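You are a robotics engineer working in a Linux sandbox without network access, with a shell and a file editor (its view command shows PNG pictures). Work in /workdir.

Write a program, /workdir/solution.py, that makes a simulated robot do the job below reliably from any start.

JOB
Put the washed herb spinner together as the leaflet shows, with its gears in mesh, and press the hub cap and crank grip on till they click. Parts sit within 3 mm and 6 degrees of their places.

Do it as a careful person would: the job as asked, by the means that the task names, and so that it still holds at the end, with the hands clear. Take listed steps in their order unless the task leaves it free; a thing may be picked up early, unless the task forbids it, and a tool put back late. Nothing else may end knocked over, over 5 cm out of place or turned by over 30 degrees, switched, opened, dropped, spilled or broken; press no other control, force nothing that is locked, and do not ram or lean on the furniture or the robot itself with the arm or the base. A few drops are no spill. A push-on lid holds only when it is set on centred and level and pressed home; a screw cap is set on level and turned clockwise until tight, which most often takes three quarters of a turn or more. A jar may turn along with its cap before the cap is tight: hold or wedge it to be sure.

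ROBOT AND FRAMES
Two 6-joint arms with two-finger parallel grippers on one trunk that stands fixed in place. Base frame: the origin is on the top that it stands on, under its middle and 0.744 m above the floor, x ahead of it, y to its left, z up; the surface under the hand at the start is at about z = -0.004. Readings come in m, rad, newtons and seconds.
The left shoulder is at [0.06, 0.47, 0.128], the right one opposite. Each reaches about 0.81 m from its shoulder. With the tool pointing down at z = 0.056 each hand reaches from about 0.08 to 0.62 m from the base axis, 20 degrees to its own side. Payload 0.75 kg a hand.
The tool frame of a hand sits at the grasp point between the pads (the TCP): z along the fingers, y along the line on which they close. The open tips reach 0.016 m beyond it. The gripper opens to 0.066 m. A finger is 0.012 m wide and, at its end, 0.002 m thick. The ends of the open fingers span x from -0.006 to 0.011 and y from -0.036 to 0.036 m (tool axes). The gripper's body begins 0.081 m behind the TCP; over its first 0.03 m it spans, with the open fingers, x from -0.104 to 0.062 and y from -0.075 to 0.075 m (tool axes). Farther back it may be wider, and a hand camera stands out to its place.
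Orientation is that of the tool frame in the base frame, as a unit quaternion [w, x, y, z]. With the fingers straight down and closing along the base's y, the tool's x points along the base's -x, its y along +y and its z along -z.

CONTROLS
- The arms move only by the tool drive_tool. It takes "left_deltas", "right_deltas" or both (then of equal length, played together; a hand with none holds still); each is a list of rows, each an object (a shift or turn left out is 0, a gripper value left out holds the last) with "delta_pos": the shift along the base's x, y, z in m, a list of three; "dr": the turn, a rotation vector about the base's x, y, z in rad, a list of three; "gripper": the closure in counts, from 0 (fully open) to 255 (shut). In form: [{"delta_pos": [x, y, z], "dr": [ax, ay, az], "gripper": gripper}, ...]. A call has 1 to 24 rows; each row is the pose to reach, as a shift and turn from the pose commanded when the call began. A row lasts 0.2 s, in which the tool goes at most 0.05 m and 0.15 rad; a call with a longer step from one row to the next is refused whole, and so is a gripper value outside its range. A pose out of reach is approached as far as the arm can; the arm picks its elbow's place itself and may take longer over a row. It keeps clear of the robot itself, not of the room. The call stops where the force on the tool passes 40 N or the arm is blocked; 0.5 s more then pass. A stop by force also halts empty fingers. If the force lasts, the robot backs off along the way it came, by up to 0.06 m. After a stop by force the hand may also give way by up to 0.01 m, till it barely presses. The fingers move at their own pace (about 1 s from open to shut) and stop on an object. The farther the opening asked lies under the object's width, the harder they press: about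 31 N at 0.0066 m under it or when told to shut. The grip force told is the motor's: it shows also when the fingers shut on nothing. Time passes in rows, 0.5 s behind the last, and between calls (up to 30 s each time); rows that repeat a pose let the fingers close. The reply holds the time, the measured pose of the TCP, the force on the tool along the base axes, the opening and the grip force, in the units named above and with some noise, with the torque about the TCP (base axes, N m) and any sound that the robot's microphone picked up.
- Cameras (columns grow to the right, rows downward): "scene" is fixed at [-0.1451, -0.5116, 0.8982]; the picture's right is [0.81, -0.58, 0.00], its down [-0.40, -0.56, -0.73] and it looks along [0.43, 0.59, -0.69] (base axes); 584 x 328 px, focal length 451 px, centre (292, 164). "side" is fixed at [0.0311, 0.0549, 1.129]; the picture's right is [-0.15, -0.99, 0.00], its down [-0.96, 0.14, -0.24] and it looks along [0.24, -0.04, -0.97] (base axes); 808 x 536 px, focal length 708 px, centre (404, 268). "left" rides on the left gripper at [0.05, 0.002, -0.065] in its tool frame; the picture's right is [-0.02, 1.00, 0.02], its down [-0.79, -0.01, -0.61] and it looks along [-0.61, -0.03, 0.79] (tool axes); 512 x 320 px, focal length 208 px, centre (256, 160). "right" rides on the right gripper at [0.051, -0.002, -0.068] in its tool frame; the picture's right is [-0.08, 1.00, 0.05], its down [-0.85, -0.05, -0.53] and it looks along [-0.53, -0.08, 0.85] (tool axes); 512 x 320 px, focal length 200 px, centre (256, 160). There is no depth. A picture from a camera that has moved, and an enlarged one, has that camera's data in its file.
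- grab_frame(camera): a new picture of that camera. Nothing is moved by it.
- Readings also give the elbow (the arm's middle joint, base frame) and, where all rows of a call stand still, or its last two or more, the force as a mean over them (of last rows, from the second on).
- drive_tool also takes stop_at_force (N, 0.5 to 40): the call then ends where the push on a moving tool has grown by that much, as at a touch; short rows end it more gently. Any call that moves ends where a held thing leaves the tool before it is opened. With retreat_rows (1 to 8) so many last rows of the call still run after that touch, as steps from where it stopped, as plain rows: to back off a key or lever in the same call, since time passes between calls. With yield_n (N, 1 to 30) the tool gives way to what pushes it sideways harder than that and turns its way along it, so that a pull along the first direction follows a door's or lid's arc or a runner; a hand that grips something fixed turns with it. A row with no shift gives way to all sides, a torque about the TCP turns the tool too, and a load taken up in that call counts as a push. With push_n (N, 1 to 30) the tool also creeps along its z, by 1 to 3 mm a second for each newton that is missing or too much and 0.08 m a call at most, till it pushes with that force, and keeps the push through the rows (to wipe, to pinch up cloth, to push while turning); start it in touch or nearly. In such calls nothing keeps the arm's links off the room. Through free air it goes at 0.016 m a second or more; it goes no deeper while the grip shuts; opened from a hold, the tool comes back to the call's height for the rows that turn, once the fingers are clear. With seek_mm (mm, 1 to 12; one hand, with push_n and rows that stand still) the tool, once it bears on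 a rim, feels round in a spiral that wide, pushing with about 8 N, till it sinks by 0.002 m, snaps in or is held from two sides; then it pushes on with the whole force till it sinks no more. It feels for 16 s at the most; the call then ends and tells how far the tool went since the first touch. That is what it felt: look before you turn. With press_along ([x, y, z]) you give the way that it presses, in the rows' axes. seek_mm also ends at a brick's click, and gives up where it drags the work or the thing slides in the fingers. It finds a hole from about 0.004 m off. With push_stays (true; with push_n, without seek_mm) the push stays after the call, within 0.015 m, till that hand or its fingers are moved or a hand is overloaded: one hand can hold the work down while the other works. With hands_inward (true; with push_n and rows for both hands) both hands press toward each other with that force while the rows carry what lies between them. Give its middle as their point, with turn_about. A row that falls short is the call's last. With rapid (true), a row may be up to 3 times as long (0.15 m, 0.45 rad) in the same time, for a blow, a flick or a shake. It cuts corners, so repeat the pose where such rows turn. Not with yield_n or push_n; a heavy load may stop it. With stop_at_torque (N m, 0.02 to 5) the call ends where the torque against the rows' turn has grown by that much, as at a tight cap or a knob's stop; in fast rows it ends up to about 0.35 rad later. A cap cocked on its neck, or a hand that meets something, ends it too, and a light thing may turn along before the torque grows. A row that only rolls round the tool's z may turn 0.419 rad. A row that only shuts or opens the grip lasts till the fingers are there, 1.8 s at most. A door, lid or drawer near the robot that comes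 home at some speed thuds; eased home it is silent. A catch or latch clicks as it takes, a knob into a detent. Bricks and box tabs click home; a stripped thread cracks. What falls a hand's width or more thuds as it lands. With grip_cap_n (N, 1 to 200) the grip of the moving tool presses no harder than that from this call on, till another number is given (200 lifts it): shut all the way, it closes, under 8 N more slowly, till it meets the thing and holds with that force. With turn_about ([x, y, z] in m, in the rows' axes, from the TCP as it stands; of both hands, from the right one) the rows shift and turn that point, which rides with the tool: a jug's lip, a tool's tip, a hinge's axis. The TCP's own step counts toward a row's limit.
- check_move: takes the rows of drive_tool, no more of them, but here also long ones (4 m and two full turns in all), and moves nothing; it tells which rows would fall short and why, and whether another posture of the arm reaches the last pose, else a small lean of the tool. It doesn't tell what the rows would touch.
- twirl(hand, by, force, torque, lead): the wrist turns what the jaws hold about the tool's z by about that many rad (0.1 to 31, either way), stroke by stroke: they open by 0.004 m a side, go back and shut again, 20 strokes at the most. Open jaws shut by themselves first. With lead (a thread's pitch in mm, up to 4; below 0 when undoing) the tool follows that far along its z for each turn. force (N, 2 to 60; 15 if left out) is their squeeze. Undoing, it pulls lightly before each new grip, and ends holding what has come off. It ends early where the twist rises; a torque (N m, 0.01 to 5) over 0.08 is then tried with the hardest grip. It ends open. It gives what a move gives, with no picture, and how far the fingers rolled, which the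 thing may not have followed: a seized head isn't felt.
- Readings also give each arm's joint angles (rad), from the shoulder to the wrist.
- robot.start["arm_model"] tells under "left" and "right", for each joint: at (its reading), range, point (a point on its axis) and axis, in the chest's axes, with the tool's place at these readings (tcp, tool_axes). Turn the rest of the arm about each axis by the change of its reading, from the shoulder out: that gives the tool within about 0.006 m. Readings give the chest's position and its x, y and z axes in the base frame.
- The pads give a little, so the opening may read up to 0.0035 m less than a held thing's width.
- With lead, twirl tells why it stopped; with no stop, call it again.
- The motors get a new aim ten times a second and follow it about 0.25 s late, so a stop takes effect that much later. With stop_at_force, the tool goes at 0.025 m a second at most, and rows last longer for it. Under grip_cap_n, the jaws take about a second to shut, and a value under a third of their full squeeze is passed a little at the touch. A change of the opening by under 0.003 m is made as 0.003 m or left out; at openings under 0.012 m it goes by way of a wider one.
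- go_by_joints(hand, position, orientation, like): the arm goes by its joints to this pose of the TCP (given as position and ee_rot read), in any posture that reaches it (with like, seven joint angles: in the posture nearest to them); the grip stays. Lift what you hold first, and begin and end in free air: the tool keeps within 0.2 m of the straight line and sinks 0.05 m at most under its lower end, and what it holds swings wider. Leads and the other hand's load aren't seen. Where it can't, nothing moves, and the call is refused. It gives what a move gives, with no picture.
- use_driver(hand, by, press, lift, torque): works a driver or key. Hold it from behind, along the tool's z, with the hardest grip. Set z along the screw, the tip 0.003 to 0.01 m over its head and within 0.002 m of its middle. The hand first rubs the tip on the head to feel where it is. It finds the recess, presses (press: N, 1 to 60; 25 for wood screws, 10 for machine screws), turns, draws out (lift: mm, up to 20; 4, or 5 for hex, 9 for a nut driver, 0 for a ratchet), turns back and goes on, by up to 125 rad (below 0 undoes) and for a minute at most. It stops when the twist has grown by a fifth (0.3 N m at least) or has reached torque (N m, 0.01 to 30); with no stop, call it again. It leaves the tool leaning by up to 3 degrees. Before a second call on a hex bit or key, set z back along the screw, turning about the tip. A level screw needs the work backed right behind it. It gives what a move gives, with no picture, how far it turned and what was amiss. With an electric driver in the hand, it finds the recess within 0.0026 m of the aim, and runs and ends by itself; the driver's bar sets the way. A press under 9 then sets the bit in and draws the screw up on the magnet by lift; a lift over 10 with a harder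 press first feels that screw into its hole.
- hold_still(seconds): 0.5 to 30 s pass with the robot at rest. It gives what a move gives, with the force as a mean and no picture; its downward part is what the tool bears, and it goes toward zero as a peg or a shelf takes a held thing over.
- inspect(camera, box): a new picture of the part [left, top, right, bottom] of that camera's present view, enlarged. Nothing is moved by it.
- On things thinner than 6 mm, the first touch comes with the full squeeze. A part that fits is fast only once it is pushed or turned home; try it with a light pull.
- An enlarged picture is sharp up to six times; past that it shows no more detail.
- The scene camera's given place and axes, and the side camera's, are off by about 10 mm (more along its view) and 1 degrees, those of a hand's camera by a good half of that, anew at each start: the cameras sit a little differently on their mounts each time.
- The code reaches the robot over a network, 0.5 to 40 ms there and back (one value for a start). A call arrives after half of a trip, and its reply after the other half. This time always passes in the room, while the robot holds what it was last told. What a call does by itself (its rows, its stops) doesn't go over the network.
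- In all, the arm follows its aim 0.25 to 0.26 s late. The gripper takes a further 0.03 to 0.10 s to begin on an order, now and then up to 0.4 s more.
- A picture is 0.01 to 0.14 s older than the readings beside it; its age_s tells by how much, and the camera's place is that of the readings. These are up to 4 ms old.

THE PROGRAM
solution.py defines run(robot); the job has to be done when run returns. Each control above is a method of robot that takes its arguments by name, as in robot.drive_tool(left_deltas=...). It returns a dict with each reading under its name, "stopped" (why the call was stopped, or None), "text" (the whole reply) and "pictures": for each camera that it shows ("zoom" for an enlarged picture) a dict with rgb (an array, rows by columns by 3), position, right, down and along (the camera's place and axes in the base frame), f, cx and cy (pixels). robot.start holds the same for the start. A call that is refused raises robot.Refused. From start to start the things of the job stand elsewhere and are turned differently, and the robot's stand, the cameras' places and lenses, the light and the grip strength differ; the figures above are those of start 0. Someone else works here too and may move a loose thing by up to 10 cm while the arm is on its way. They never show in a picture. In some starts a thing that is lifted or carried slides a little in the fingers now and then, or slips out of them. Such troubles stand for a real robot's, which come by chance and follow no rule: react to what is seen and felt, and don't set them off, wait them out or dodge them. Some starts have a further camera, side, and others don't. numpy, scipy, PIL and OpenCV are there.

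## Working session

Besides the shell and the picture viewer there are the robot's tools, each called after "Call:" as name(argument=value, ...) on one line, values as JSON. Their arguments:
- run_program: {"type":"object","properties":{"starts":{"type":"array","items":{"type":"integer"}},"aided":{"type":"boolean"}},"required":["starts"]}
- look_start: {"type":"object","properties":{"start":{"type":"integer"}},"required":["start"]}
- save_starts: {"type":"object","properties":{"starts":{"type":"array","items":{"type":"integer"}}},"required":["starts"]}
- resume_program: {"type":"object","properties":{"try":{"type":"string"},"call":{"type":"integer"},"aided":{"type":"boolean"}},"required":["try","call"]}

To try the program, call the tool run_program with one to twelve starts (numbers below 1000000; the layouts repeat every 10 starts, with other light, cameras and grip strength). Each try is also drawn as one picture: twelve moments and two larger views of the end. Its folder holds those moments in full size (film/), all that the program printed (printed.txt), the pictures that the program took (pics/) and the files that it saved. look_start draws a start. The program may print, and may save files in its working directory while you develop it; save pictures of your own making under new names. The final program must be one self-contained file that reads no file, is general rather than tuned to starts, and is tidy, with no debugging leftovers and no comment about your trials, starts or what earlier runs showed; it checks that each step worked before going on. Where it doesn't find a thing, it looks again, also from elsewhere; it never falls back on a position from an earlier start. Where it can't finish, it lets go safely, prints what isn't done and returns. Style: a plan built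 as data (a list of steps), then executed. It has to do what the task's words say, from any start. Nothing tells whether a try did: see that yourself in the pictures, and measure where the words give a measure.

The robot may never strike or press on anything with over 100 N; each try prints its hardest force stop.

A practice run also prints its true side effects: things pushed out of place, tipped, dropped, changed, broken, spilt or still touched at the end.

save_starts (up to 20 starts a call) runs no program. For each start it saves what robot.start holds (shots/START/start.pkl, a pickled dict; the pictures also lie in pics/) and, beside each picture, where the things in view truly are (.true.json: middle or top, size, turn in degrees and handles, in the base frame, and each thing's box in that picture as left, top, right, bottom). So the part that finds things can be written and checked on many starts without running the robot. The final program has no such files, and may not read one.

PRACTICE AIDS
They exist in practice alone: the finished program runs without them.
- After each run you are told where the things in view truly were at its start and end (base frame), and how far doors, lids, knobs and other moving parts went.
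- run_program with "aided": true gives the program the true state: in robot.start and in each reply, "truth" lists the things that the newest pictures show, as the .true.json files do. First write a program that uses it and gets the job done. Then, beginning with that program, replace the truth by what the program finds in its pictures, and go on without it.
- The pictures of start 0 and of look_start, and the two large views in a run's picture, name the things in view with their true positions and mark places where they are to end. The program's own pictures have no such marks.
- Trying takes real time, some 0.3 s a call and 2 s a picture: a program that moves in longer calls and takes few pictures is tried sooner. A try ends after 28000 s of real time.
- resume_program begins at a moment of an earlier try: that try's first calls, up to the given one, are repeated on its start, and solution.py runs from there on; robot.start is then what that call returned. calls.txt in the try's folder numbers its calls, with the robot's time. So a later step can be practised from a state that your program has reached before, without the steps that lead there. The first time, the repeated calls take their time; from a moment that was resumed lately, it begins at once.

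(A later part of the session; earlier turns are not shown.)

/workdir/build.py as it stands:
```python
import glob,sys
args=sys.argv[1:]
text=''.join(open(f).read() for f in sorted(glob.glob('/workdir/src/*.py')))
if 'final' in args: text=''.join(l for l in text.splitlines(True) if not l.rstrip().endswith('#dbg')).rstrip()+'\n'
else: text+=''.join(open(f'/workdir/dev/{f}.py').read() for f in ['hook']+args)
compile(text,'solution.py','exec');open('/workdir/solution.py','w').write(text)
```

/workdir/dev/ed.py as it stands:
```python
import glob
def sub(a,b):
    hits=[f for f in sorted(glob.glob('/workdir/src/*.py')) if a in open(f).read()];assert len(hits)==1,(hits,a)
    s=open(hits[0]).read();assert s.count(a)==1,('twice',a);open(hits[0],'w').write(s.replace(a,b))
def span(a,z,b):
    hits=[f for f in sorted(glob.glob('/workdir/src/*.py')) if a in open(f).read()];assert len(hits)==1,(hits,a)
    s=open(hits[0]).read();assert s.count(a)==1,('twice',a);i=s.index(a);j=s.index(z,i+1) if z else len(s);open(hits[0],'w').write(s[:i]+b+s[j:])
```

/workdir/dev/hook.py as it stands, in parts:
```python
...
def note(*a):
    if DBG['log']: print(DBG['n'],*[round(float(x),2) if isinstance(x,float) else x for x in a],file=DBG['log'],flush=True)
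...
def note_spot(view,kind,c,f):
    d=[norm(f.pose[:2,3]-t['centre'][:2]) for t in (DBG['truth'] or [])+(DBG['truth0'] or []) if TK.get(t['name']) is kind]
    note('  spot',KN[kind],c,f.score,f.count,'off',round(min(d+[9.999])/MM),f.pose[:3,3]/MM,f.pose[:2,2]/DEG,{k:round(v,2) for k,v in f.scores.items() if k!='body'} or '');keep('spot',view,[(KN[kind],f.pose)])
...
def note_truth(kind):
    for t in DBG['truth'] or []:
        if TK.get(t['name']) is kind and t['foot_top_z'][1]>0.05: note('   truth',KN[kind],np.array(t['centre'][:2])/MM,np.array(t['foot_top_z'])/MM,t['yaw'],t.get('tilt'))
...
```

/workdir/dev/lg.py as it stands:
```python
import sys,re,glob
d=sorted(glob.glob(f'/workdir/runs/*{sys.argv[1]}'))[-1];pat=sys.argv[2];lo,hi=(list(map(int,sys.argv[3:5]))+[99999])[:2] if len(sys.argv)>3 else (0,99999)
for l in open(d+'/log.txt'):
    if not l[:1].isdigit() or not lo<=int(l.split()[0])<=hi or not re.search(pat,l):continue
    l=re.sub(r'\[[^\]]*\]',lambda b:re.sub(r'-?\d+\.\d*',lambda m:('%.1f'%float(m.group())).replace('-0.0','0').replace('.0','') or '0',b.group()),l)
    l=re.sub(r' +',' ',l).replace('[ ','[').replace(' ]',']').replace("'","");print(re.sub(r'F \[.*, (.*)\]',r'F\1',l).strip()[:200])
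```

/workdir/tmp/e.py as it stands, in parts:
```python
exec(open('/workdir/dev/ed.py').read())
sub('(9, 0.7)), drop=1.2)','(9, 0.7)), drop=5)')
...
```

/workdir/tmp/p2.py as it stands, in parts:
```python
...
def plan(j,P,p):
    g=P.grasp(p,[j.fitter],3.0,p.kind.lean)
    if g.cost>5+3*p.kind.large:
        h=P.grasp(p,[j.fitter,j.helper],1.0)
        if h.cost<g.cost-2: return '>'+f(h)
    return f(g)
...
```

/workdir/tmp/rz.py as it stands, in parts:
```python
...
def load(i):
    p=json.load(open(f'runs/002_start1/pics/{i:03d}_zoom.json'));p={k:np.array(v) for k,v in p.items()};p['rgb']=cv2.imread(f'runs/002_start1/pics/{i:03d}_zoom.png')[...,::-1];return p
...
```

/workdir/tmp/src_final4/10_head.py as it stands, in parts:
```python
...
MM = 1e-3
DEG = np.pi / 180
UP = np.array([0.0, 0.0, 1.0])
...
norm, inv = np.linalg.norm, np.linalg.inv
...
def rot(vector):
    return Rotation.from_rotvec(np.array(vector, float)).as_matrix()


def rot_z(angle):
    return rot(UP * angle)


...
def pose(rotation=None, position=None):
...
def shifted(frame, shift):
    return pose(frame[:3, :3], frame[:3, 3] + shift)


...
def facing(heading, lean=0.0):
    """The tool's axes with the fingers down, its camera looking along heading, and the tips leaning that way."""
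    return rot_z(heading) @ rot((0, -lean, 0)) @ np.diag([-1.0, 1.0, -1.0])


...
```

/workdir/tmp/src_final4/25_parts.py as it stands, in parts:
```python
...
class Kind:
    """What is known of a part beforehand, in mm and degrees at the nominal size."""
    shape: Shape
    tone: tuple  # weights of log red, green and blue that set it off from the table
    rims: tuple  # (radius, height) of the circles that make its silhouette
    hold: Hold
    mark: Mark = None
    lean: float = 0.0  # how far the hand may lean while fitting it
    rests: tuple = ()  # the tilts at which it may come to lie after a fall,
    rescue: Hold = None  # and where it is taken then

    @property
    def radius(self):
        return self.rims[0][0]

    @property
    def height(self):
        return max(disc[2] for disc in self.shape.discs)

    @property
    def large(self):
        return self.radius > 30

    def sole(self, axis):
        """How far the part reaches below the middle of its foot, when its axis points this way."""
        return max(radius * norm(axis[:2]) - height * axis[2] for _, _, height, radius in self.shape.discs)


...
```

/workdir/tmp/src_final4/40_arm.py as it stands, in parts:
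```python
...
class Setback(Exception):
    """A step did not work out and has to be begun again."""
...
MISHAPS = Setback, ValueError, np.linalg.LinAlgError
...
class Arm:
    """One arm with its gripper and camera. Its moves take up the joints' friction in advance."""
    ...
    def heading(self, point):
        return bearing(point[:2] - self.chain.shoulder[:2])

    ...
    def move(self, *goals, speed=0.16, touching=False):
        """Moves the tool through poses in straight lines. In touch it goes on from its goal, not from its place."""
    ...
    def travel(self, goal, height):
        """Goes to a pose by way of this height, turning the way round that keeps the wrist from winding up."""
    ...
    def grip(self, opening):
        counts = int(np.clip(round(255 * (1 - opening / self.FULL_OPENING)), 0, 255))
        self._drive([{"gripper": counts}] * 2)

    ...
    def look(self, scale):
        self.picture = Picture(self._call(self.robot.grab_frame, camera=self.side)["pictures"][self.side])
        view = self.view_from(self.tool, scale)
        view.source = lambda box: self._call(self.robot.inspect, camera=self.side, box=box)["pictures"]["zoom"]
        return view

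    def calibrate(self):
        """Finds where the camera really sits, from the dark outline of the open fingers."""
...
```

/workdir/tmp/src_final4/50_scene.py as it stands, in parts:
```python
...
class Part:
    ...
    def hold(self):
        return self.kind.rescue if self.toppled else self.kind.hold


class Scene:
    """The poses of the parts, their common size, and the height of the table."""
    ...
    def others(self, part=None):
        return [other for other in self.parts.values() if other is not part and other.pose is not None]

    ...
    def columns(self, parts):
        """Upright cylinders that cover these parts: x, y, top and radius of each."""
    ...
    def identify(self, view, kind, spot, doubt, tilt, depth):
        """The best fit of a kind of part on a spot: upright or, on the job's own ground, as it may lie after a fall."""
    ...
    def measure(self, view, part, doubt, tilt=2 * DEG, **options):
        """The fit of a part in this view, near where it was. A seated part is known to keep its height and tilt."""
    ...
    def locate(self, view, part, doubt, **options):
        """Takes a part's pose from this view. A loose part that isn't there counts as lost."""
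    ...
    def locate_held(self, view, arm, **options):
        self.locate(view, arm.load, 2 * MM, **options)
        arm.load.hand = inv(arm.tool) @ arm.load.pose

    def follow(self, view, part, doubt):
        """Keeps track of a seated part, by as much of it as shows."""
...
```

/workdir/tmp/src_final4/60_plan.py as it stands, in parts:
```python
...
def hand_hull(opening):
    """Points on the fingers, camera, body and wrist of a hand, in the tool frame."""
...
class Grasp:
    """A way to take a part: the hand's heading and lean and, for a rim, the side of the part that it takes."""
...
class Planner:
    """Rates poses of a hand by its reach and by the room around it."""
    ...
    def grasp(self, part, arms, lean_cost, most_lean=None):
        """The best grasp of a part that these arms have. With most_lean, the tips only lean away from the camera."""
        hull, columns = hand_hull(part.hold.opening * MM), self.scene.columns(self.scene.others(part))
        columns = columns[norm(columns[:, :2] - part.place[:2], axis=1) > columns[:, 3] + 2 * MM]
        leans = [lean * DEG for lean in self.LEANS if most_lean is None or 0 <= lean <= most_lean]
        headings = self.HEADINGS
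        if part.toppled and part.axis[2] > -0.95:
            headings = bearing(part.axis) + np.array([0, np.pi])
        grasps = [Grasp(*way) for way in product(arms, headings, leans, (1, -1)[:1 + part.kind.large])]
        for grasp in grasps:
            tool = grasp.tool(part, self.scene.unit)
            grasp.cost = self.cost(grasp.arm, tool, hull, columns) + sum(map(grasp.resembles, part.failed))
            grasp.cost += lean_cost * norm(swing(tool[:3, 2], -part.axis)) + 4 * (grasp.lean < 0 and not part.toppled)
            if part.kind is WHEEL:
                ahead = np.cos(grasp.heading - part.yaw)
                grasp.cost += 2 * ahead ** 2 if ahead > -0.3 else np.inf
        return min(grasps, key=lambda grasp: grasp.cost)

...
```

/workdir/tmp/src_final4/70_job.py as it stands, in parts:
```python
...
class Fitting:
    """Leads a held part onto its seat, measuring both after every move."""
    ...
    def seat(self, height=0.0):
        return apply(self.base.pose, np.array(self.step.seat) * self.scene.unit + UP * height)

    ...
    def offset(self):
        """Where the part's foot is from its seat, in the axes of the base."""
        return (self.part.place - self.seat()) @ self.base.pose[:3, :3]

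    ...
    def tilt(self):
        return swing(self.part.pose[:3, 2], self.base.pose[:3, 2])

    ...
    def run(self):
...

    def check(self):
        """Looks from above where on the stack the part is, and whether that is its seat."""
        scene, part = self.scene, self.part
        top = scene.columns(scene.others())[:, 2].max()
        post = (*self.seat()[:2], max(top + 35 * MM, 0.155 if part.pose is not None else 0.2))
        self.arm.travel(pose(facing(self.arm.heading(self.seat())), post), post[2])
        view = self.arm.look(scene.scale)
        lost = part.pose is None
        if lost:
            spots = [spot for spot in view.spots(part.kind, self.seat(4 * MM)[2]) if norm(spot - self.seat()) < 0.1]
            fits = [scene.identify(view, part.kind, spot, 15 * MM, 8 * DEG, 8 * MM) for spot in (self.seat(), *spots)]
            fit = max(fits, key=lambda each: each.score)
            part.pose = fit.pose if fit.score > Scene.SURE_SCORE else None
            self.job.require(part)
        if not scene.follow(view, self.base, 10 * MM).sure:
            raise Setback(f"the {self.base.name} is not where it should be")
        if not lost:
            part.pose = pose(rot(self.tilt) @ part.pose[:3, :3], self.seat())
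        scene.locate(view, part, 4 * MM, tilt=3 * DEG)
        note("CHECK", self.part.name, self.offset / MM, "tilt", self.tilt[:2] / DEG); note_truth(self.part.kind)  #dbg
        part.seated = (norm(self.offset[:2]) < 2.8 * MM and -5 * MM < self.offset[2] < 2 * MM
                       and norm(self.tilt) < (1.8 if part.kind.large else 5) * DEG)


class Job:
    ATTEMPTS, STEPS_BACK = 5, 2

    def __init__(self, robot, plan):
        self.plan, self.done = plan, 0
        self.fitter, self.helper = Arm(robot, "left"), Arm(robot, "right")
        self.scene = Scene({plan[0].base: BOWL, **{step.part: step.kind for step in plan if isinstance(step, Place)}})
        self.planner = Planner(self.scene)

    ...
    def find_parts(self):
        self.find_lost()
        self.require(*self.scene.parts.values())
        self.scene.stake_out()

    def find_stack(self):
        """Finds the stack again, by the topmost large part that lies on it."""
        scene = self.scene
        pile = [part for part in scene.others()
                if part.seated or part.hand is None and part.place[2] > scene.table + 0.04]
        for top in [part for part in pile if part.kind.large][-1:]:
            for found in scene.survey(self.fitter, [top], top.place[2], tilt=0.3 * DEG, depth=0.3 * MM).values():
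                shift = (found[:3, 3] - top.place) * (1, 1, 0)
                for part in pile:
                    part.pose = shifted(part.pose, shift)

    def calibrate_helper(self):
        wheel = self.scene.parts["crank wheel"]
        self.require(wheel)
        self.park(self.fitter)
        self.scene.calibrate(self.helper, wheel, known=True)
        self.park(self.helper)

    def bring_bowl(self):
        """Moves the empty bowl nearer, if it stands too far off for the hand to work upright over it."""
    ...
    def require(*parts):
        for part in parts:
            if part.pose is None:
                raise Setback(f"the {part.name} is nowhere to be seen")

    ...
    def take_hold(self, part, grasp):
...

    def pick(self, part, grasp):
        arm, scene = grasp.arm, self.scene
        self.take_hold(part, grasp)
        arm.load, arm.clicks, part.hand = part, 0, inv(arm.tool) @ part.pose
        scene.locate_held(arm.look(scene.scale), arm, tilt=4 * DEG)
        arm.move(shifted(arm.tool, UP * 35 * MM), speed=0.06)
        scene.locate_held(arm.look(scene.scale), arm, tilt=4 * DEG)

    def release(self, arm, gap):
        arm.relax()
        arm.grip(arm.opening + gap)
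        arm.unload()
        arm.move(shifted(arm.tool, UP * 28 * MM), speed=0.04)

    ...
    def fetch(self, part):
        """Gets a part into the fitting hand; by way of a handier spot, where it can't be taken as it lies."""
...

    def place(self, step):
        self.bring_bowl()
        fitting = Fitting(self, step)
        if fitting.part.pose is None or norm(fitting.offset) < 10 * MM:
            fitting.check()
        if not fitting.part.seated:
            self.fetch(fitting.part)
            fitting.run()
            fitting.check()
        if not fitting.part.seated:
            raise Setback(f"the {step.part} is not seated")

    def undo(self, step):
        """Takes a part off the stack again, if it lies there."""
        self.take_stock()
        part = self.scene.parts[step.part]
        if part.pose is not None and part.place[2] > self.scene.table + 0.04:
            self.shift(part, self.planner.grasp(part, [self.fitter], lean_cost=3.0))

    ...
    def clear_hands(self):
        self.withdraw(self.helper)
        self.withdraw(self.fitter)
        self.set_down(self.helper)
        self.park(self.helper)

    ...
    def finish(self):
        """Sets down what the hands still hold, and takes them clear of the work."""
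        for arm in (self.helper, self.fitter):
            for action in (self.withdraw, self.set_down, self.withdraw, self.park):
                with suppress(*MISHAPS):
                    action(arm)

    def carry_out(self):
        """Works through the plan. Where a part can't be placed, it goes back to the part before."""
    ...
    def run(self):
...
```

```bash
cd /workdir && python - <<'EOF'
exec(open('dev/ed.py').read())
span('''    def check(self):
        """Looks from above''','''class Job:''','''    def seek(self, view):
        """Finds the part anywhere on the stack, other than where one of its kind is known to be."""
        scene, kind = self.scene, self.part.kind
        spots = [spot for spot in view.spots(kind, self.seat(4 * MM)[2]) if norm(spot - self.seat()) < 0.1]
        fits = [scene.identify(view, kind, spot, 15 * MM, 8 * DEG, 8 * MM) for spot in (self.seat(), *spots)]
        [note_spot(view, kind, 0.0, fit) for fit in fits]  #dbg
        twins = [other.place for other in scene.others() if other.kind is kind]
        for fit in sorted(fits, key=lambda each: each.score):
            if fit.score > Scene.SURE_SCORE and all(norm(fit.pose[:3, 3] - twin) > 8 * MM for twin in twins):
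                self.part.pose = fit.pose
        self.job.require(self.part)

    def check(self):
        """Looks from above where on the stack the part is, and whether that is its seat."""
        scene, part = self.scene, self.part
        lost, part.seated = part.pose is None, False
        top = scene.columns(scene.others())[:, 2].max()
        post = (*self.seat()[:2], max(top + 35 * MM, 0.2 if lost else 0.155))
        self.arm.travel(pose(facing(self.arm.heading(self.seat())), post), post[2])
        if lost:
            self.arm.grip(Arm.FULL_OPENING)
        view = self.arm.look(scene.scale)
        if lost:
            self.seek(view)
        if not scene.follow(view, self.base, 10 * MM).sure:
            raise Setback(f"the {self.base.name} is not where it should be")
        if not lost:
            part.pose = pose(rot(self.tilt) @ part.pose[:3, :3], self.seat())
        try:
            scene.locate(view, part, 4 * MM, tilt=3 * DEG)
        except Setback:
            if lost:
                raise
            self.check()
        note("CHECK", self.part.name, self.offset / MM, "tilt", self.tilt[:2] / DEG); note_truth(self.part.kind)  #dbg
        part.seated = (norm(self.offset[:2]) < 2.8 * MM and -5 * MM < self.offset[2] < 2 * MM
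                       and norm(self.tilt) < (1.8 if part.kind.large else 5) * DEG)


''')
span('''    def place(self, step):
        self.bring_bowl()''','''    def undo(self''','''    def seat(self, step):
        """Sees to it that a part is on its seat."""
        fitting = Fitting(self, step)
        if fitting.part.pose is None or norm(fitting.offset) < 10 * MM:
            fitting.check()
        if not fitting.part.seated:
            self.fetch(fitting.part)
            fitting.run()
            fitting.check()
        if not fitting.part.seated:
            raise Setback(f"the {step.part} is not seated")

    def place(self, step):
        """Seats a part. Before a gear goes in, the gears that are in already have to be on their seats still."""
        self.bring_bowl()
        if step.mate is not None and self.scene.on_table(self.scene.parts[step.part]):
            for former in self.plan[:self.done]:
                if isinstance(former, Place) and former.mate is not None:
                    self.seat(former)
        self.seat(step)

''')
sub('''        if part.pose is not None and part.place[2] > self.scene.table + 0.04:
            self.shift''','''        if part.pose is not None and not self.scene.on_table(part):
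            self.shift''')
sub('''        pile = [part for part in scene.others()
                if part.seated or part.hand is None and part.place[2] > scene.table + 0.04]
''','''        pile = [part for part in scene.others() if part.seated or part.hand is None and not scene.on_table(part)]
''')
sub('''    @property
    def stack(self):''','''    def on_table(self, part):
        return part.pose is not None and part.place[2] < self.table + 0.04

    @property
    def stack(self):''')
EOF
grep -n "def swing" -A8 src/10_head.py; grep -n "def upright" -A4 src/10_head.py; cat src/20_shape.py | sed -n 1,73p
```

```text
68:def swing(a, b):
69-    """The least turn that takes direction a to direction b, as a rotation vector."""
70-    axis = np.cross(a, b)
71-    return unit(axis) * np.arctan2(norm(axis), np.dot(a, b))
72-
73-
74-def levelled(frame, axis=UP):
75-    """The frame, turned about its own origin by as little as it takes to point its z along this axis."""
76-    return pose(rot(swing(frame[:3, 2], axis)) @ frame[:3, :3], frame[:3, 3])
79:def upright(frame):
80-    return frame[2, 2] > 0.9
81-
82-
83-def wrap(angle, period=2 * np.pi):
# ---------------------------------------------------------------- shapes of the parts

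class Shape:
    """A part's sharp edges and opaque faces, in mm about its own axis, from its foot up."""

    def __init__(self):
        self.points, self.tangents, self.tags = np.zeros((0, 3)), np.zeros((0, 3)), []
        self.faces, self.flanks, self.discs = [], [], []

    def _add(self, points, tangents, tag):
        self.points = np.vstack([self.points, points])
        self.tangents = np.vstack([self.tangents, np.broadcast_to(tangents, points.shape)])
        self.tags += [tag] * len(points)

    def lathe(self, tag, profile, rims=(), flanks=(), at=(0.0, 0.0)):
        """Adds a turned body: its (radius, height) profile, and which corners and stretches show as edges."""
        for i in rims:
            radius, height = profile[i]
            count = 24 if radius < 5.8 else 56 if radius < 20 else 140
            angles = (np.arange(count) + 0.5) * 2 * np.pi / count
            self._add(polar(radius, angles, height) + [*at[:2], 0], polar(1, angles + np.pi / 2), tag)
        faces = [(*at[:2], *a, *b) for a, b in zip(profile, profile[1:])]
        self.faces += faces
        self.discs += [(*at[:2], height, radius) for radius, height in profile]
        self.flanks += [(faces[i], tag) for i in flanks]
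        return self

    def foot(self, *radii):
        """Adds circles on the underside, which show only once the part has toppled."""
        return self.lathe("foot", [(radius, 0) for radius in (0, *radii, self.discs[0][3])], range(1, len(radii) + 1))

    def line(self, tag, a, b, count):
        a, b = np.array(a, float), np.array(b, float)
        self._add(a + np.outer((np.arange(count) + 1) / (count + 1), b - a), unit(b - a), tag)
        return self

    def outline(self, eye):
        """Points, directions and tags of all edges, with the flanks' outlines as seen from eye."""
        points, tangents, tags = [self.points], [self.tangents], list(self.tags)
        shares = np.linspace(0.1, 0.9, 9)
        for (x, y, r0, z0, r1, z1), tag in self.flanks:
            toward = eye[:2] - (x, y)
            cosine = (r0 + (r1 - r0) * (eye[2] - z0) / (z1 - z0)) / (norm(toward) + 1e-9)
            if abs(cosine) < 0.95:
                for angle in bearing(toward) + np.array([-1, 1]) * np.arccos(cosine):
                    a, b = polar(r0, angle, z0), polar(r1, angle, z1)
                    points.append(a + np.outer(shares, b - a) + (x, y, 0))
                    tangents.append(np.tile(unit(b - a), (len(shares), 1)))
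                    tags += [tag] * len(shares)
        return np.vstack(points), np.vstack(tangents), np.array(tags)

    def hides(self, points, eye):
        """Which of the points a face of this shape hides from eye."""
        x, y, r0, z0, r1, z1 = np.array(self.faces, float).T
        ray = unit(eye - points)
        dx, dy, dz = ray.T[:, :, None]
        px, py, pz = points[:, :1] - x, points[:, 1:2] - y, points[:, 2:] - z0
        flat = z0 == z1
        rise = np.where(flat, 1.0, z1 - z0)
        slope = (r1 - r0) / rise
        with np.errstate(all="ignore"):
            t = -pz / dz
            radius = np.hypot(px + t * dx, py + t * dy)
            hit = flat & (t > 0.6) & ((radius - r0) * (radius - r1) < 0)
            level = r0 + slope * pz
            a = dx * dx + dy * dy - (slope * dz) ** 2
            b = px * dx + py * dy - level * slope * dz
            root = np.sqrt(b * b - a * (px * px + py * py - level * level))
            for t in ((-b - root) / a, (-b + root) / a):
                hit |= ~flat & (t > 0.6) & (np.abs((pz + t * dz) / rise - 0.5) < 0.5)
        return hit.any(1)
```

```bash
cd /workdir && python - <<'EOF'
exec(open('dev/ed.py').read())
sub('''                raise
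            self.check()
''','''                raise
            return self.check()
''')
EOF
cat > dev/mid.py <<'EOF'

def mid_run(self):
    S=self.scene;P=S.parts;self.clear_hands()
    w=P['crank wheel'];w.pose=pose(None,(.282,.014,-.007));self.fitter.travel(pose(facing(-60*DEG),(.3,.06,.25)),.2);self.fitter.calibrate()
    S.calibrate(self.fitter,w,known=False);w.pose=None
    P['bowl'].pose=pose(None,(.396,.219,S.table));P['bowl'].seated=True
    yaws={'drive plate':-77,'lid':37,'pinion':-17,'idler 1':127,'idler 2':-40}
    for st in self.plan[:6]:
        p=P[st.part];p.pose=pose(rot_z(yaws.get(st.part,0)*DEG),Fitting(self,st).seat());p.seated=True
    self.find_stack()
    self.fitter.travel(pose(facing(self.fitter.heading(P['lid'].place)),(*P['lid'].place[:2],.17)),.17)
    S.locate(self.fitter.look(S.scale),P['lid'],.01)
    self.find_parts();self.calibrate_helper();self.done=6
    try: self.carry_out();note('ALL DONE')
    except MISHAPS as e: print('Not done',self.done,e)
    self.finish()
Job.run=mid_run
EOF
python build.py mid
```

```text
(no output)
```

Call:
resume_program(try="061_start146", call=731, aided=true)

```text
start 146: the program crashed; ended at 530 s after 0 calls; force stops 0; side effects: none; picture: runs/066_start146/film.png
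truly, at the start (base frame, m): spinner bowl middle [0.395, 0.217, 0.033], turned -121.0 degrees; spinner basket middle [0.486, 0.408, 0.024], turned -106.0 degrees; drive plate middle [0.283, 0.409, 0.02], turned -60.0 degrees; spinner lid middle [0.467, -0.039, 0.007], turned -98.0 degrees; pinion gear middle [0.32, -0.101, 0.003], turned -63.0 degrees; idler gear middle [0.384, -0.114, 0.003], turned -85.0 degrees; idler gear middle [0.269, 0.179, 0.003], turned -81.0 degrees; idler gear middle [0.206, 0.142, 0.003], turned -75.0 degrees; crank wheel middle [0.282, 0.014, 0.015], turned -74.0 degrees; hub cap middle [0.272, 0.27, 0.001], turned 118.0 degrees; crank grip middle [0.385, 0.543, 0.007], turned 80.0 degrees; filter base middle [0.403, -0.508, 0.018], turned -73.0 degrees; resin cartridge middle [0.343, -0.325, 0.04], turned -124.0 degrees; sediment cartridge middle [0.504, -0.342, 0.04], turned -136.0 degrees; filter housing middle [0.474, -0.271, 0.057], turned 91.0 degrees; seal ring middle [0.233, -0.424, 0.01], turned -90.0 degrees
truly, at the end (base frame, m): spinner bowl middle [0.396, 0.219, 0.033], turned -122.0 degrees; drive plate middle [0.396, 0.218, 0.082], turned -77.0 degrees; spinner lid middle [0.396, 0.219, 0.078], turned -83.0 degrees; pinion gear middle [0.396, 0.218, 0.085], turned -17.0 degrees; idler gear middle [0.415, 0.198, 0.085], turned -102.0 degrees; idler gear middle [0.269, 0.179, 0.003], turned -81.0 degrees; idler gear middle [0.372, 0.229, 0.085], turned -40.0 degrees; crank wheel middle [0.282, 0.014, 0.015], turned -74.0 degrees; hub cap middle [0.272, 0.27, 0.001], turned 118.0 degrees; crank grip middle [0.385, 0.543, 0.007], turned 80.0 degrees; seal ring middle [0.233, -0.424, 0.01], turned -90.0 degrees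; seal ring middle [0.233, -0.521, 0.01], turned -90.0 degrees; carbon cartridge middle [0.245, -0.316, 0.04], turned -88.0 degrees; resin cartridge middle [0.343, -0.325, 0.04], turned -124.0 degrees; seal rest middle [0.233, -0.521, 0.001], turned -90.0 degrees; filter base middle [0.403, -0.508, 0.018], turned -73.0 degrees
Traceback (most recent call last):
  File "solution.py", line 1928, in run
    def run(robot): _run(Counted(robot))
                    ~~~~^^^^^^^^^^^^^^^^
  File "solution.py", line 1882, in run
    Job(robot, PLAN).run()
    ~~~^^^^^^^^^^^^^
  File "solution.py", line 1567, in __init__
    self.fitter, self.helper = Arm(robot, "left"), Arm(robot, "right")
                               ~~~^^^^^^^^^^^^^^^
  File "solution.py", line 676, in __init__
    self.picture = Picture(robot.start["pictures"][side])
                           ~~~~~~~~~~~~~~~~~~~~~~~^^^^^^
KeyError: 'left'
```

```bash
cd /workdir && cat >> dev/mid.py <<'EOF'
_run2=run
def run(robot):
    for c in ('left','right','scene'): robot.start['pictures'][c]=robot.grab_frame(camera=c)['pictures'][c]
    DBG['n']=3;_run2(robot)
EOF
python build.py mid
```

```text
(no output)
```

Call:
resume_program(try="061_start146", call=731, aided=true)

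```text
start 146: the program ran to its end; ended at 2045 s after 1411 calls; force stops 0; side effects: none; picture: runs/067_start146/film.png
truly, at the start (base frame, m): spinner bowl middle [0.395, 0.217, 0.033], turned -121.0 degrees; spinner basket middle [0.486, 0.408, 0.024], turned -106.0 degrees; drive plate middle [0.283, 0.409, 0.02], turned -60.0 degrees; spinner lid middle [0.467, -0.039, 0.007], turned -98.0 degrees; pinion gear middle [0.32, -0.101, 0.003], turned -63.0 degrees; idler gear middle [0.384, -0.114, 0.003], turned -85.0 degrees; idler gear middle [0.269, 0.179, 0.003], turned -81.0 degrees; idler gear middle [0.206, 0.142, 0.003], turned -75.0 degrees; crank wheel middle [0.282, 0.014, 0.015], turned -74.0 degrees; hub cap middle [0.272, 0.27, 0.001], turned 118.0 degrees; crank grip middle [0.385, 0.543, 0.007], turned 80.0 degrees; filter base middle [0.403, -0.508, 0.018], turned -73.0 degrees; resin cartridge middle [0.343, -0.325, 0.04], turned -124.0 degrees; sediment cartridge middle [0.504, -0.342, 0.04], turned -136.0 degrees; filter housing middle [0.474, -0.271, 0.057], turned 91.0 degrees; seal ring middle [0.233, -0.424, 0.01], turned -90.0 degrees
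truly, at the end (base frame, m): spinner bowl middle [0.396, 0.219, 0.033], turned -122.0 degrees; drive plate middle [0.397, 0.218, 0.082], turned -77.0 degrees; spinner lid middle [0.321, 0.247, 0.067], turned -99.0 degrees; pinion gear middle [0.051, 0.313, 0.005], turned -103.0 degrees; idler gear middle [0.175, 0.243, 0.002], turned -179.0 degrees; idler gear middle [0.269, 0.179, 0.003], turned -81.0 degrees; idler gear middle [0.305, 0.257, 0.047], turned -92.0 degrees; crank wheel middle [0.282, 0.014, 0.015], turned -74.0 degrees; hub cap middle [0.272, 0.27, 0.001], turned 118.0 degrees; crank grip middle [0.385, 0.543, 0.007], turned 80.0 degrees; seal ring middle [0.233, -0.424, 0.01], turned -90.0 degrees; purple lolly stick middle [0.28, 0.632, 0.042], turned -71.0 degrees; seal ring middle [0.233, -0.521, 0.01], turned -90.0 degrees; resin cartridge middle [0.343, -0.325, 0.04], turned -124.0 degrees; carbon cartridge middle [0.245, -0.316, 0.04], turned -88.0 degrees; seal rest middle [0.233, -0.521, 0.001], turned -90.0 degrees
Not done 4 the lid is not where it should be
```

```bash
cd /workdir && python dev/lg.py 067_start146 'CHECK|SETBACK|PICK|SET DOWN|CALIB|TEXT|grip|WRIGGLE' | head -60
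```

```text
25 CALIB left [-0.5 -0.3 0.2 1.3 -1.6 -4.5] 95.38 [287.6 13.7 -4.4] 2.19
37 spot grip 0.0 0.07 157 off 481 [314.1 67.6 -0.1] [-1.3 0.2]
38 spot grip 0.0 0.05 158 off 507 [310.3 41.5 -4.4] [0.7 1.4]
50 spot grip 0.0 0.82 155 off 7 [391 540.3 -3] [-0.5 0.2]
51 spot grip 0.0 0.11 157 off 111 [487.3 584.7 -7.3] [0.2 2.4]
52 spot grip 0.0 0.1 158 off 235 [616.5 584.5 -5.4] [0.5 2.5]
53 spot grip 0.0 0.08 158 off 177 [557.1 582.7 -7.1] [0.1 -2.3]
54 spot grip 0.0 0.1 157 off 81 [455.9 582.5 -9.2] [-0.9 -1.5]
60 spot grip 0.0 0.08 158 off 590 [286.5 -38.6 -6.7] [-0.2 0.5]
74 CALIB right [0.1 0.5 -0.7 -2.1 1.6 2.3] 95.53 [283 11.9 -4.4] 2.23
79 CHECK pinion [-0.3 0.2 0.5] tilt [-0.5 0.2]
92 CHECK idler 1 [-23.2 -27.7 17.1] tilt [-7.4 -179.6]
92 PICK idler 1 left -45.0 40.0 1 24.0 [420.1 197.9 95.7]
115 grip 31.6 31.0
120 SET DOWN idler 1 [222.9 227.9 18.7] -75.0
138 PICK idler 1 left -58.21 0.0 1 19.25 [202.4 273.9 12.7]
152 grip 30.2 31.0
157 SET DOWN idler 1 [217 230.2 21.5] -75.0
175 PICK idler 1 left 232.33 0.0 1 19.52 [207.4 189.1 14.9]
189 grip 30.2 31.0
194 SET DOWN idler 1 [206.7 208.7 18.9] -60.0
212 PICK idler 1 left 300.45 15.0 1 10.54 [207.2 211.8 10.1]
226 grip 30.2 31.0
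231 SET DOWN idler 1 [186 229.6 13.4] -60.0
249 SETBACK the idler 1 does not stay upright
314 SETBACK the lid is not where it should be
381 SETBACK the lid is not where it should be
448 SETBACK the lid is not where it should be
514 SETBACK the lid is not where it should be
515 SETBACK UNDO idler 3
580 SETBACK the lid is not where it should be
647 SETBACK the lid is not where it should be
712 SETBACK the lid is not where it should be
777 SETBACK the lid is not where it should be
842 SETBACK the lid is not where it should be
843 SETBACK UNDO idler 2
905 PICK idler 2 left -30.0 15.0 1 2.33 [377.4 228.3 78.7]
910 SETBACK the idler 2 is not where it should be
1133 SETBACK the lid is not where it should be
1200 SETBACK the lid is not where it should be
1266 SETBACK the lid is not where it should be
1330 SETBACK the lid is not where it should be
1395 SETBACK the lid is not where it should be
```

```bash
cd /workdir && python dev/lg.py 067_start146 '.' 92 135 | cut -c1-150 | head -50; cat dev/sh.py | head -30; sed -n 95,125p runs/067_start146/calls.txt | tr '\n' ';'
```

```text
92 see idler 1 0.61 105 {foot: 0.7} d [0 0 -0.1 0.2 0 0] z 95.67 tilt [0.2 0.1] yaw -180.0
92 CHECK idler 1 [-23.2 -27.7 17.1] tilt [-7.4 -179.6]
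92 truth idler [415 198] [76 94] -102.0 180
92 truth idler [372 229] [76 94] -40.0 0
92 PICK idler 1 left -45.0 40.0 1 24.0 [420.1 197.9 95.7]
94 move left [-24.7 -13.6 -41.5 -25 -31 -11.6] miss [1 -0.6 3.6 -0.1 -0.1 -0.2] W [0.8 1 0.9 0.5 0.6 0.6]
96 see idler 1 0.63 93 {foot: 0.73} d [-0.3 1.2 0.7 0.1 0.3 0] z 96.4 tilt [-0.1 0.2] yaw -180.0
97 move left [16.8 -16.4 -33.5 0.1 0.1 0.2] miss [0.6 0.5 -0.8 -0.3 -0.2 0.2] W [0.8 1 1 0.5 0.6 0.6]
99 see idler 1 0.61 84 {foot: 0.69} d [-0.1 0 -0.8 0.1 -0.1 0] z 95.64 tilt [0 0.3] yaw -180.0
100 move left [-0.8 -0.6 -16 0.3 0.2 -0.2] miss [0.2 1.2 -0.6 0.4 0.1 0] W [0.8 1 1 0.5 0.6 0.6]
102 see idler 1 0.59 60 {foot: 0.68} d [1 0.6 0.2 -0.3 -0.1 0] z 95.86 tilt [0.1 0] yaw 180.0
103 move left [0.8 -0.7 -7.2 -0.4 -0.1 0] miss [-0.5 -0.1 0.5 0 0 0] W [0.8 1 1 0.5 0.6 0.6]
105 see idler 1 0.54 56 {foot: 0.62} d [0.4 -0.2 0.2 0 0.1 0] z 96.04 tilt [0.1 0] yaw 180.0
106 trim [0.9 -0.1 -1.3] 0.0 miss [-0.1 -0.5 -1.7]
108 see idler 1 0.6 53 {foot: 0.67} d [-0.1 0 -0.3 0 0 0] z 95.76 tilt [0.1 0] yaw 180.0
109 trim [0 0.5 1.4] 0.0 miss [-0.1 -0.3 2.3]
111 see idler 1 0.59 53 {foot: 0.66} d [-0.2 0 0 0 0.2 0] z 95.71 tilt [-0.1 0] yaw -180.0
112 trim [-0.2 0.3 -2.3] 0.0 miss [-0.6 -0.2 -0.3]
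114 see idler 1 0.62 52 {foot: 0.69} d [0 0 0.4 -0.1 -0.1 0] z 96.07 tilt [0 -0.1] yaw -180.0
115 grip 31.6 31.0
117 see idler 1 0.57 53 {foot: 0.65} d [0.1 -0.3 -0.1 0.2 -0.1 0] z 95.94 tilt [0.1 0.1] yaw -180.0
118 move left [0 0 35 0 0 0] miss [1.1 -1.7 -0.1 0.1 0.2 -0.1] W [0.8 1 0.9 0.6 0.5 0.6]
120 see idler 1 0.48 135 {foot: 0.73} d [-0.8 0.4 0 -3.6 -3.4 -0.1] z 130.85 tilt [3.4 -3.3] yaw 180.0
120 SET DOWN idler 1 [222.9 227.9 18.7] -75.0
121 move left [0 0 -105.3 0 0 0] miss [0.1 4.9 1.9 0.4 -0.2 -0.1] W [0.8 1 0.9 0.6 0.5 0.6]
123 see idler 1 0.57 125 {foot: 0.67} d [-0.3 0.2 1.1 -10.9 -2.9 -0.3] z 41.14 tilt [-12.9 49.8] yaw 171.1
124 move left [0.3 -5.8 -24.9 10.5 3 0.5] miss [-1.7 4 -0.7 0.1 0 0.2] W [0.8 1 0.9 0.6 0.5 0.6]
125 trim [0 0 -3] 0.0 miss [-1.8 4.3 -0.7]
126 trim [0 0 -3] 0.0 miss [-1.8 4.3 2.3]
127 trim [0 0 -3] 0.0 miss [-1.8 4.3 5.3]
128 move left [-1.8 4.3 5.3 0.3 0.1 0.2] miss [-0.6 0.3 0 -0.1 0.1 0.1] W [0.8 1 0.9 0.6 0.5 0.6]
130 move left [0 0 28 0 0 0] miss [-0.9 1.7 -2.2 0.5 0 0.1] W [0.8 1 0.9 0.6 0.5 0.6]
131 move left [-0.9 1.7 -2.2 0.5 0 0.1] miss [0.1 -0.1 -0.2 -0.1 0 0] W [0.8 1 0.9 0.6 0.5 0.6]
133 move left [0 0 157.6 0 0 0] miss [1.9 -0.8 -0.8 -9 -6 0.1] W [0.8 1 0.9 0.6 0.5 0.6]
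135 move left [128.2 57 50 -42.1 -2.5 -16.9] miss [-0.8 -3.4 1.8 -0.1 0.1 -0.1] W [0.8 1 0.9 0.6 0.5 0.6]
exec(open('/workdir/dev/load.py').read())
ims=[];Rs={}
for a in sys.argv[1:]:
    if 'start' in a: R=Run(a);continue
    n,*r=a.split(':');n=int(n)
    I=R.img(n) if not r else R.show(n,r[0] or None,int(r[1]) if len(r)>1 else -1)
    I=cv2.resize(I,(512,round(512*I.shape[0]/I.shape[1])),interpolation=cv2.INTER_AREA);cv2.putText(I,a,(3,14),0,0.5,(0,255,255));ims.append(I)
mont(ims,3 if len(ims)!=4 else 2,k=float(os.environ.get('K',0.8)))
95 78.4 s inspect;96 83.8 s drive_tool;97 85.5 s drive_tool;98 88.2 s drive_tool;99 88.2 s grab_frame;100 88.3 s inspect;101 90.3 s drive_tool;102 90.4 s grab_frame;103 90.4 s inspect;104 92.4 s drive_tool;105 92.4 s grab_frame;106 92.4 s inspect;107 94.4 s drive_tool;108 94.4 s grab_frame;109 94.4 s inspect;110 95.9 s drive_tool;111 96.0 s grab_frame;112 96.0 s inspect;113 98.3 s drive_tool;114 98.3 s grab_frame;115 98.3 s inspect;116 98.5 s inspect;117 103.4 s drive_tool;118 103.5 s grab_frame;119 103.5 s inspect;120 103.7 s inspect;121 106.3 s drive_tool;122 106.3 s grab_frame;123 106.4 s inspect;124 106.5 s inspect;125 107.9 s drive_tool;
```

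View /workdir/runs/067_start146/film.png

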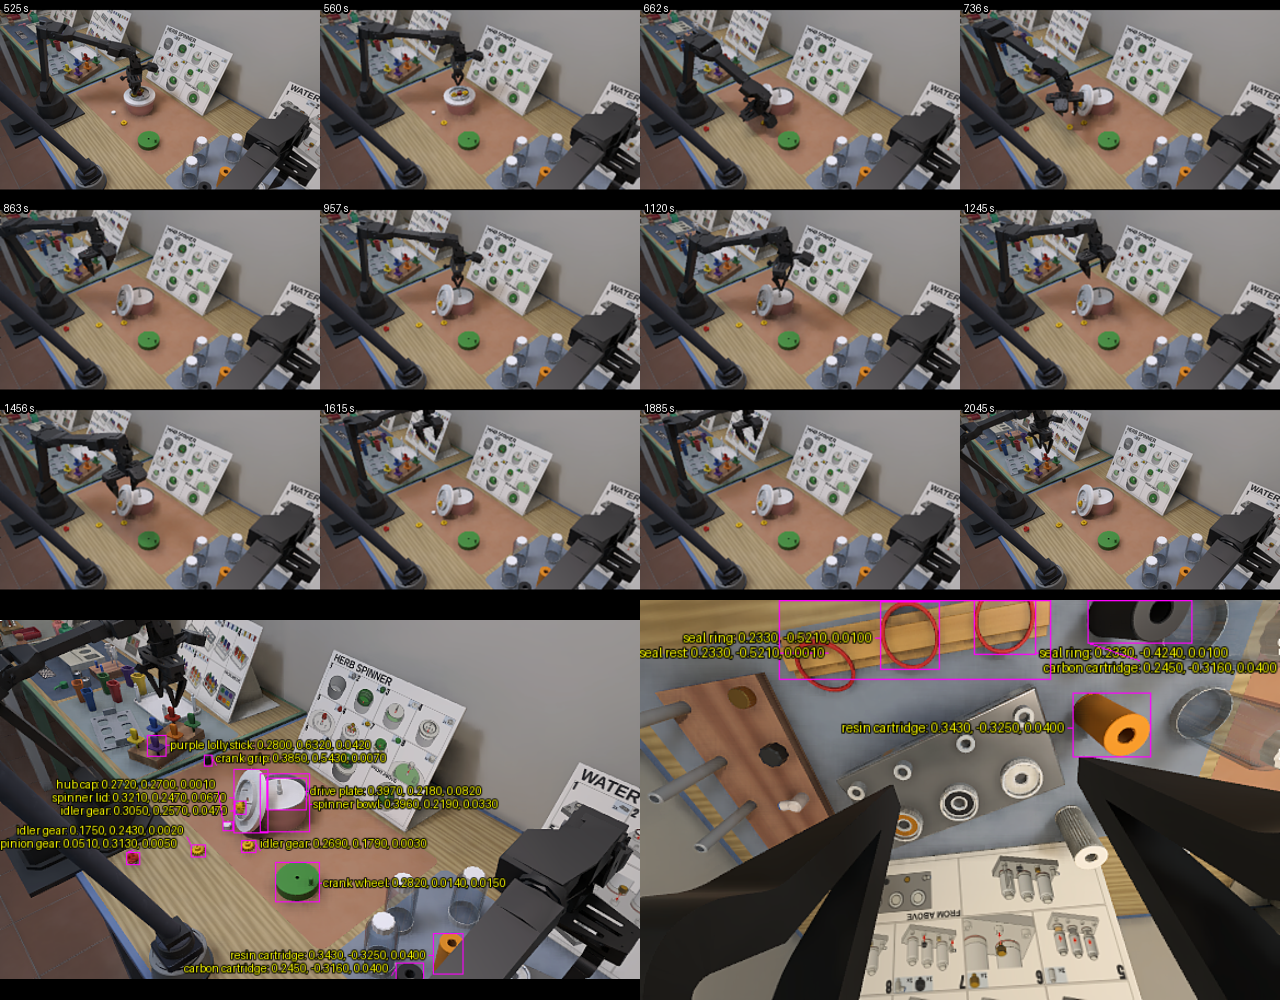

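```bash
cd /workdir && python - <<'EOF'
import pickle,numpy as np
np.set_printoptions(precision=2,suppress=True,linewidth=200)
f=open('runs/067_start146/views.pkl','rb')
while True:
    try:d=pickle.load(f)
    except EOFError:break
    if 114<=d['n']<=140:
        if 'truth' in d: print(d['n'],[(t['name'][-9:],t['centre'],t.get('tilt')) for t in d['truth'] if 'lid' in t['name'] or 'pinion' in t['name']])
        if 'q' in d: print(d['n'],'q',d['q'],'F',d['F'])
EOF
python dev/sh.py 067_start146 119 122 136 ; ls runs/067_start146/film
```

```text
114 [('inner lid', [0.396, 0.219, 0.078], 0), ('nion gear', [0.396, 0.218, 0.085], 0)]
115 [('inner lid', [0.396, 0.219, 0.078], 0), ('nion gear', [0.396, 0.219, 0.085], 0)]
115 q [ 0.59  0.05  2.13  0.41  0.34 -0.49] F [-2.7, 1.2, 2.3]
116 [('inner lid', [0.396, 0.219, 0.078], 0), ('nion gear', [0.396, 0.219, 0.085], 0)]
117 [('inner lid', [0.396, 0.219, 0.078], 0), ('nion gear', [0.396, 0.219, 0.085], 0)]
118 [('inner lid', [0.393, 0.216, 0.111], 4), ('nion gear', [0.394, 0.218, 0.118], 4)]
118 q [ 0.6  -0.01  2.06  0.29  0.45 -0.36] F [0.9, 0.5, -5.0]
119 [('inner lid', [0.393, 0.216, 0.111], 4), ('nion gear', [0.394, 0.218, 0.118], 4)]
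120 [('inner lid', [0.393, 0.216, 0.112], 4), ('nion gear', [0.395, 0.218, 0.119], 4)]
121 [('inner lid', [0.323, 0.249, 0.068], 66), ('nion gear', [0.051, 0.313, 0.005], 119)]
121 q [ 1.08  0.41  1.81 -0.18  1.64 -0.1 ] F [1.1, -0.9, 2.8]
122 [('inner lid', [0.323, 0.249, 0.068], 66), ('nion gear', [0.051, 0.313, 0.005], 119)]
123 [('inner lid', [0.323, 0.249, 0.068], 66), ('nion gear', [0.051, 0.313, 0.005], 119)]
124 [('inner lid', [0.319, 0.246, 0.068], 67), ('nion gear', [0.051, 0.313, 0.005], 119)]
124 q [ 1.1   0.59  1.71 -0.19  1.75 -0.08] F [-3.0, 8.0, 1.2]
125 [('inner lid', [0.319, 0.247, 0.068], 67), ('nion gear', [0.051, 0.313, 0.005], 119)]
125 q [ 1.1   0.6   1.71 -0.19  1.75 -0.08] F [-3.9, 9.2, 3.6]
126 [('inner lid', [0.319, 0.247, 0.068], 67), ('nion gear', [0.051, 0.313, 0.005], 119)]
126 q [ 1.1   0.6   1.71 -0.19  1.75 -0.08] F [-5.5, 11.1, 11.3]
127 [('inner lid', [0.319, 0.247, 0.068], 67), ('nion gear', [0.051, 0.313, 0.005], 119)]
127 q [ 1.1   0.6   1.71 -0.19  1.75 -0.08] F [-5.4, 11.6, 13.9]
128 [('inner lid', [0.319, 0.247, 0.068], 67), ('nion gear', [0.051, 0.313, 0.005], 119)]
128 q [ 1.1   0.6   1.71 -0.19  1.75 -0.08] F [3.6, -7.8, -3.2]
129 [('inner lid', [0.319, 0.247, 0.068], 67), ('nion gear', [0.051, 0.313, 0.005], 119)]
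129 q [ 1.1   0.6   1.71 -0.19  1.75 -0.07] F [1.7, -3.8, -2.9]
130 [('inner lid', [0.321, 0.247, 0.067], 63), ('nion gear', [0.051, 0.313, 0.005], 119)]
130 q [ 1.1   0.55  1.71 -0.19  1.81 -0.08] F [-0.7, 0.9, -4.3]
131 [('inner lid', [0.321, 0.247, 0.067], 63), ('nion gear', [0.051, 0.313, 0.005], 119)]
131 q [ 1.1   0.55  1.71 -0.19  1.81 -0.08] F [-0.8, -0.8, 2.0]
132 [('inner lid', [0.321, 0.247, 0.067], 63), ('nion gear', [0.051, 0.313, 0.005], 119)]
132 q [ 1.1   0.55  1.71 -0.19  1.81 -0.08] F [0.5, 0.1, 2.1]
133 [('inner lid', [0.321, 0.247, 0.067], 63), ('nion gear', [0.051, 0.313, 0.005], 119)]
133 q [ 1.1   0.21  1.57 -0.22  2.1  -0.12] F [0.9, 0.9, -5.0]
134 [('inner lid', [0.321, 0.247, 0.067], 63), ('nion gear', [0.051, 0.313, 0.005], 119)]
134 q [ 1.1   0.21  1.57 -0.22  2.1  -0.12] F [-0.4, -0.5, -5.3]
135 [('inner lid', [0.321, 0.247, 0.067], 63), ('nion gear', [0.051, 0.313, 0.005], 119)]
135 q [ 0.57 -0.05  1.55 -0.02  1.67 -0.93] F [-0.8, 0.8, -3.5]
136 [('inner lid', [0.321, 0.247, 0.067], 63), ('nion gear', [0.051, 0.313, 0.005], 119)]
137 [('inner lid', [0.321, 0.247, 0.067], 63), ('nion gear', [0.051, 0.313, 0.005], 119)]
138 [('inner lid', [0.321, 0.247, 0.067], 63), ('nion gear', [0.051, 0.313, 0.005], 119)]
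139 [('inner lid', [0.321, 0.247, 0.067], 63), ('nion gear', [0.051, 0.313, 0.005], 119)]
139 q [ 0.57 -0.05  1.55 -0.02  1.66 -0.93] F [1.4, -1.4, -1.1]
140 [('inner lid', [0.321, 0.247, 0.067], 63), ('nion gear', [0.051, 0.313, 0.005], 119)]
140 q [ 0.95 -0.24  2.33 -0.03  1.09  0.  ] F [1.3, -0.1, 3.5]
00_525s.png
01_560s.png
02_662s.png
03_736s.png
04_863s.png
05_957s.png
06_1120s.png
07_1245s.png
08_1456s.png
09_1615s.png
10_1885s.png
11_2045s.pngTraceback (most recent call last):
  File "/workdir/dev/sh.py", line 6, in <module>
    I=R.img(n) if not r else R.show(n,r[0] or None,int(r[1]) if len(r)>1 else -1)
      ~~~~~^^^
  File "<string>", line 31, in img
KeyError: 119
```

```bash
cd /workdir && python - <<'EOF'
exec(open('dev/ed.py').read())
sub('''        hull, columns = hand_hull(part.hold.opening * MM), self.scene.columns(self.scene.others(part))
''','''        hull = np.vstack([hand_hull(part.hold.opening * MM), hand_hull(part.hold.width * MM)])
        columns = self.scene.columns(self.scene.others(part))
''')
span('''    def pick(self, part, grasp):''','''    def release(self''','''    def ease_off(self, part, grasp):
        """Lifts a small part a little off the stack, and lets go again if what it lay on comes along."""
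        arm, scene, tool = grasp.arm, self.scene, grasp.arm.tool
        bed = [other for other in scene.stack if other.kind.large][-1]
        before = scene.measure(arm.look(scene.scale), bed, 10 * MM, depth=6 * MM)
        arm.move(shifted(tool, UP * 9 * MM), speed=0.025)
        after = scene.measure(arm.look(scene.scale), bed, 10 * MM, depth=6 * MM)
        if after.score < Scene.LEAST_SCORE < before.score or after.pose[2, 3] > before.pose[2, 3] + 4 * MM:
            arm.move(tool, speed=0.025)
            part.failed.append(grasp)
            self.release(arm, part.hold.gap * MM)
            raise Setback(f"the fingers have caught the {bed.name} along with the {part.name}")

    def pick(self, part, grasp):
        arm, scene = grasp.arm, self.scene
        self.take_hold(part, grasp)
        arm.load, arm.clicks, part.hand = part, 0, inv(arm.tool) @ part.pose
        scene.locate_held(arm.look(scene.scale), arm, tilt=4 * DEG)
        if not part.kind.large and not scene.on_table(part):
            self.ease_off(part, grasp)
        arm.move(shifted(arm.tool, UP * 35 * MM), speed=0.06)
        scene.locate_held(arm.look(scene.scale), arm, tilt=4 * DEG)

''')
EOF
cat > dev/pinch.py <<'EOF'

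_grasp=Planner.grasp;FIRST=[1]
def grasp(self,part,arms,lean_cost,most_lean=None):
    if part.toppled and FIRST:
        FIRST.pop();return Grasp(arms[0],-45*DEG,40*DEG,1,24.0)
    return _grasp(self,part,arms,lean_cost,most_lean)
Planner.grasp=grasp
EOF
python build.py mid pinch
```

```text
(no output)
```

Call:
resume_program(try="061_start146", call=731, aided=true)

```text
start 146: the program ran to its end; ended at 1222 s after 844 calls; force stops 0; side effects: none; picture: runs/068_start146/film.png
truly, at the start (base frame, m): spinner bowl middle [0.395, 0.217, 0.033], turned -121.0 degrees; spinner basket middle [0.486, 0.408, 0.024], turned -106.0 degrees; drive plate middle [0.283, 0.409, 0.02], turned -60.0 degrees; spinner lid middle [0.467, -0.039, 0.007], turned -98.0 degrees; pinion gear middle [0.32, -0.101, 0.003], turned -63.0 degrees; idler gear middle [0.384, -0.114, 0.003], turned -85.0 degrees; idler gear middle [0.269, 0.179, 0.003], turned -81.0 degrees; idler gear middle [0.206, 0.142, 0.003], turned -75.0 degrees; crank wheel middle [0.282, 0.014, 0.015], turned -74.0 degrees; hub cap middle [0.272, 0.27, 0.001], turned 118.0 degrees; crank grip middle [0.385, 0.543, 0.007], turned 80.0 degrees; filter base middle [0.403, -0.508, 0.018], turned -73.0 degrees; resin cartridge middle [0.343, -0.325, 0.04], turned -124.0 degrees; sediment cartridge middle [0.504, -0.342, 0.04], turned -136.0 degrees; filter housing middle [0.474, -0.271, 0.057], turned 91.0 degrees; seal ring middle [0.233, -0.424, 0.01], turned -90.0 degrees
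truly, at the end (base frame, m): spinner bowl middle [0.395, 0.217, 0.033], turned -121.0 degrees; spinner lid middle [0.395, 0.217, 0.078], turned -79.0 degrees; idler gear middle [0.4, 0.192, 0.085], turned -77.0 degrees; idler gear middle [0.37, 0.225, 0.085], turned 21.0 degrees; crank wheel middle [0.395, 0.217, 0.097], turned -120.0 degrees; hub cap middle [0.395, 0.216, 0.107], turned 100.0 degrees; crank grip middle [0.378, 0.187, 0.115], turned -75.0 degrees; seal ring middle [0.233, -0.424, 0.01], turned -90.0 degrees; seal ring middle [0.233, -0.521, 0.01], turned -90.0 degrees; purple lolly stick middle [0.28, 0.632, 0.042], turned -71.0 degrees; resin cartridge middle [0.343, -0.325, 0.04], turned -124.0 degrees; carbon cartridge middle [0.245, -0.316, 0.04], turned -88.0 degrees; seal rest middle [0.233, -0.521, 0.001], turned -90.0 degrees; filter base middle [0.403, -0.508, 0.018], turned -73.0 degrees; orange lolly stick middle [0.351, 0.656, 0.042], turned -71.0 degrees; seal ring middle [0.246, -0.62, 0.009], turned -90.0 degrees
```

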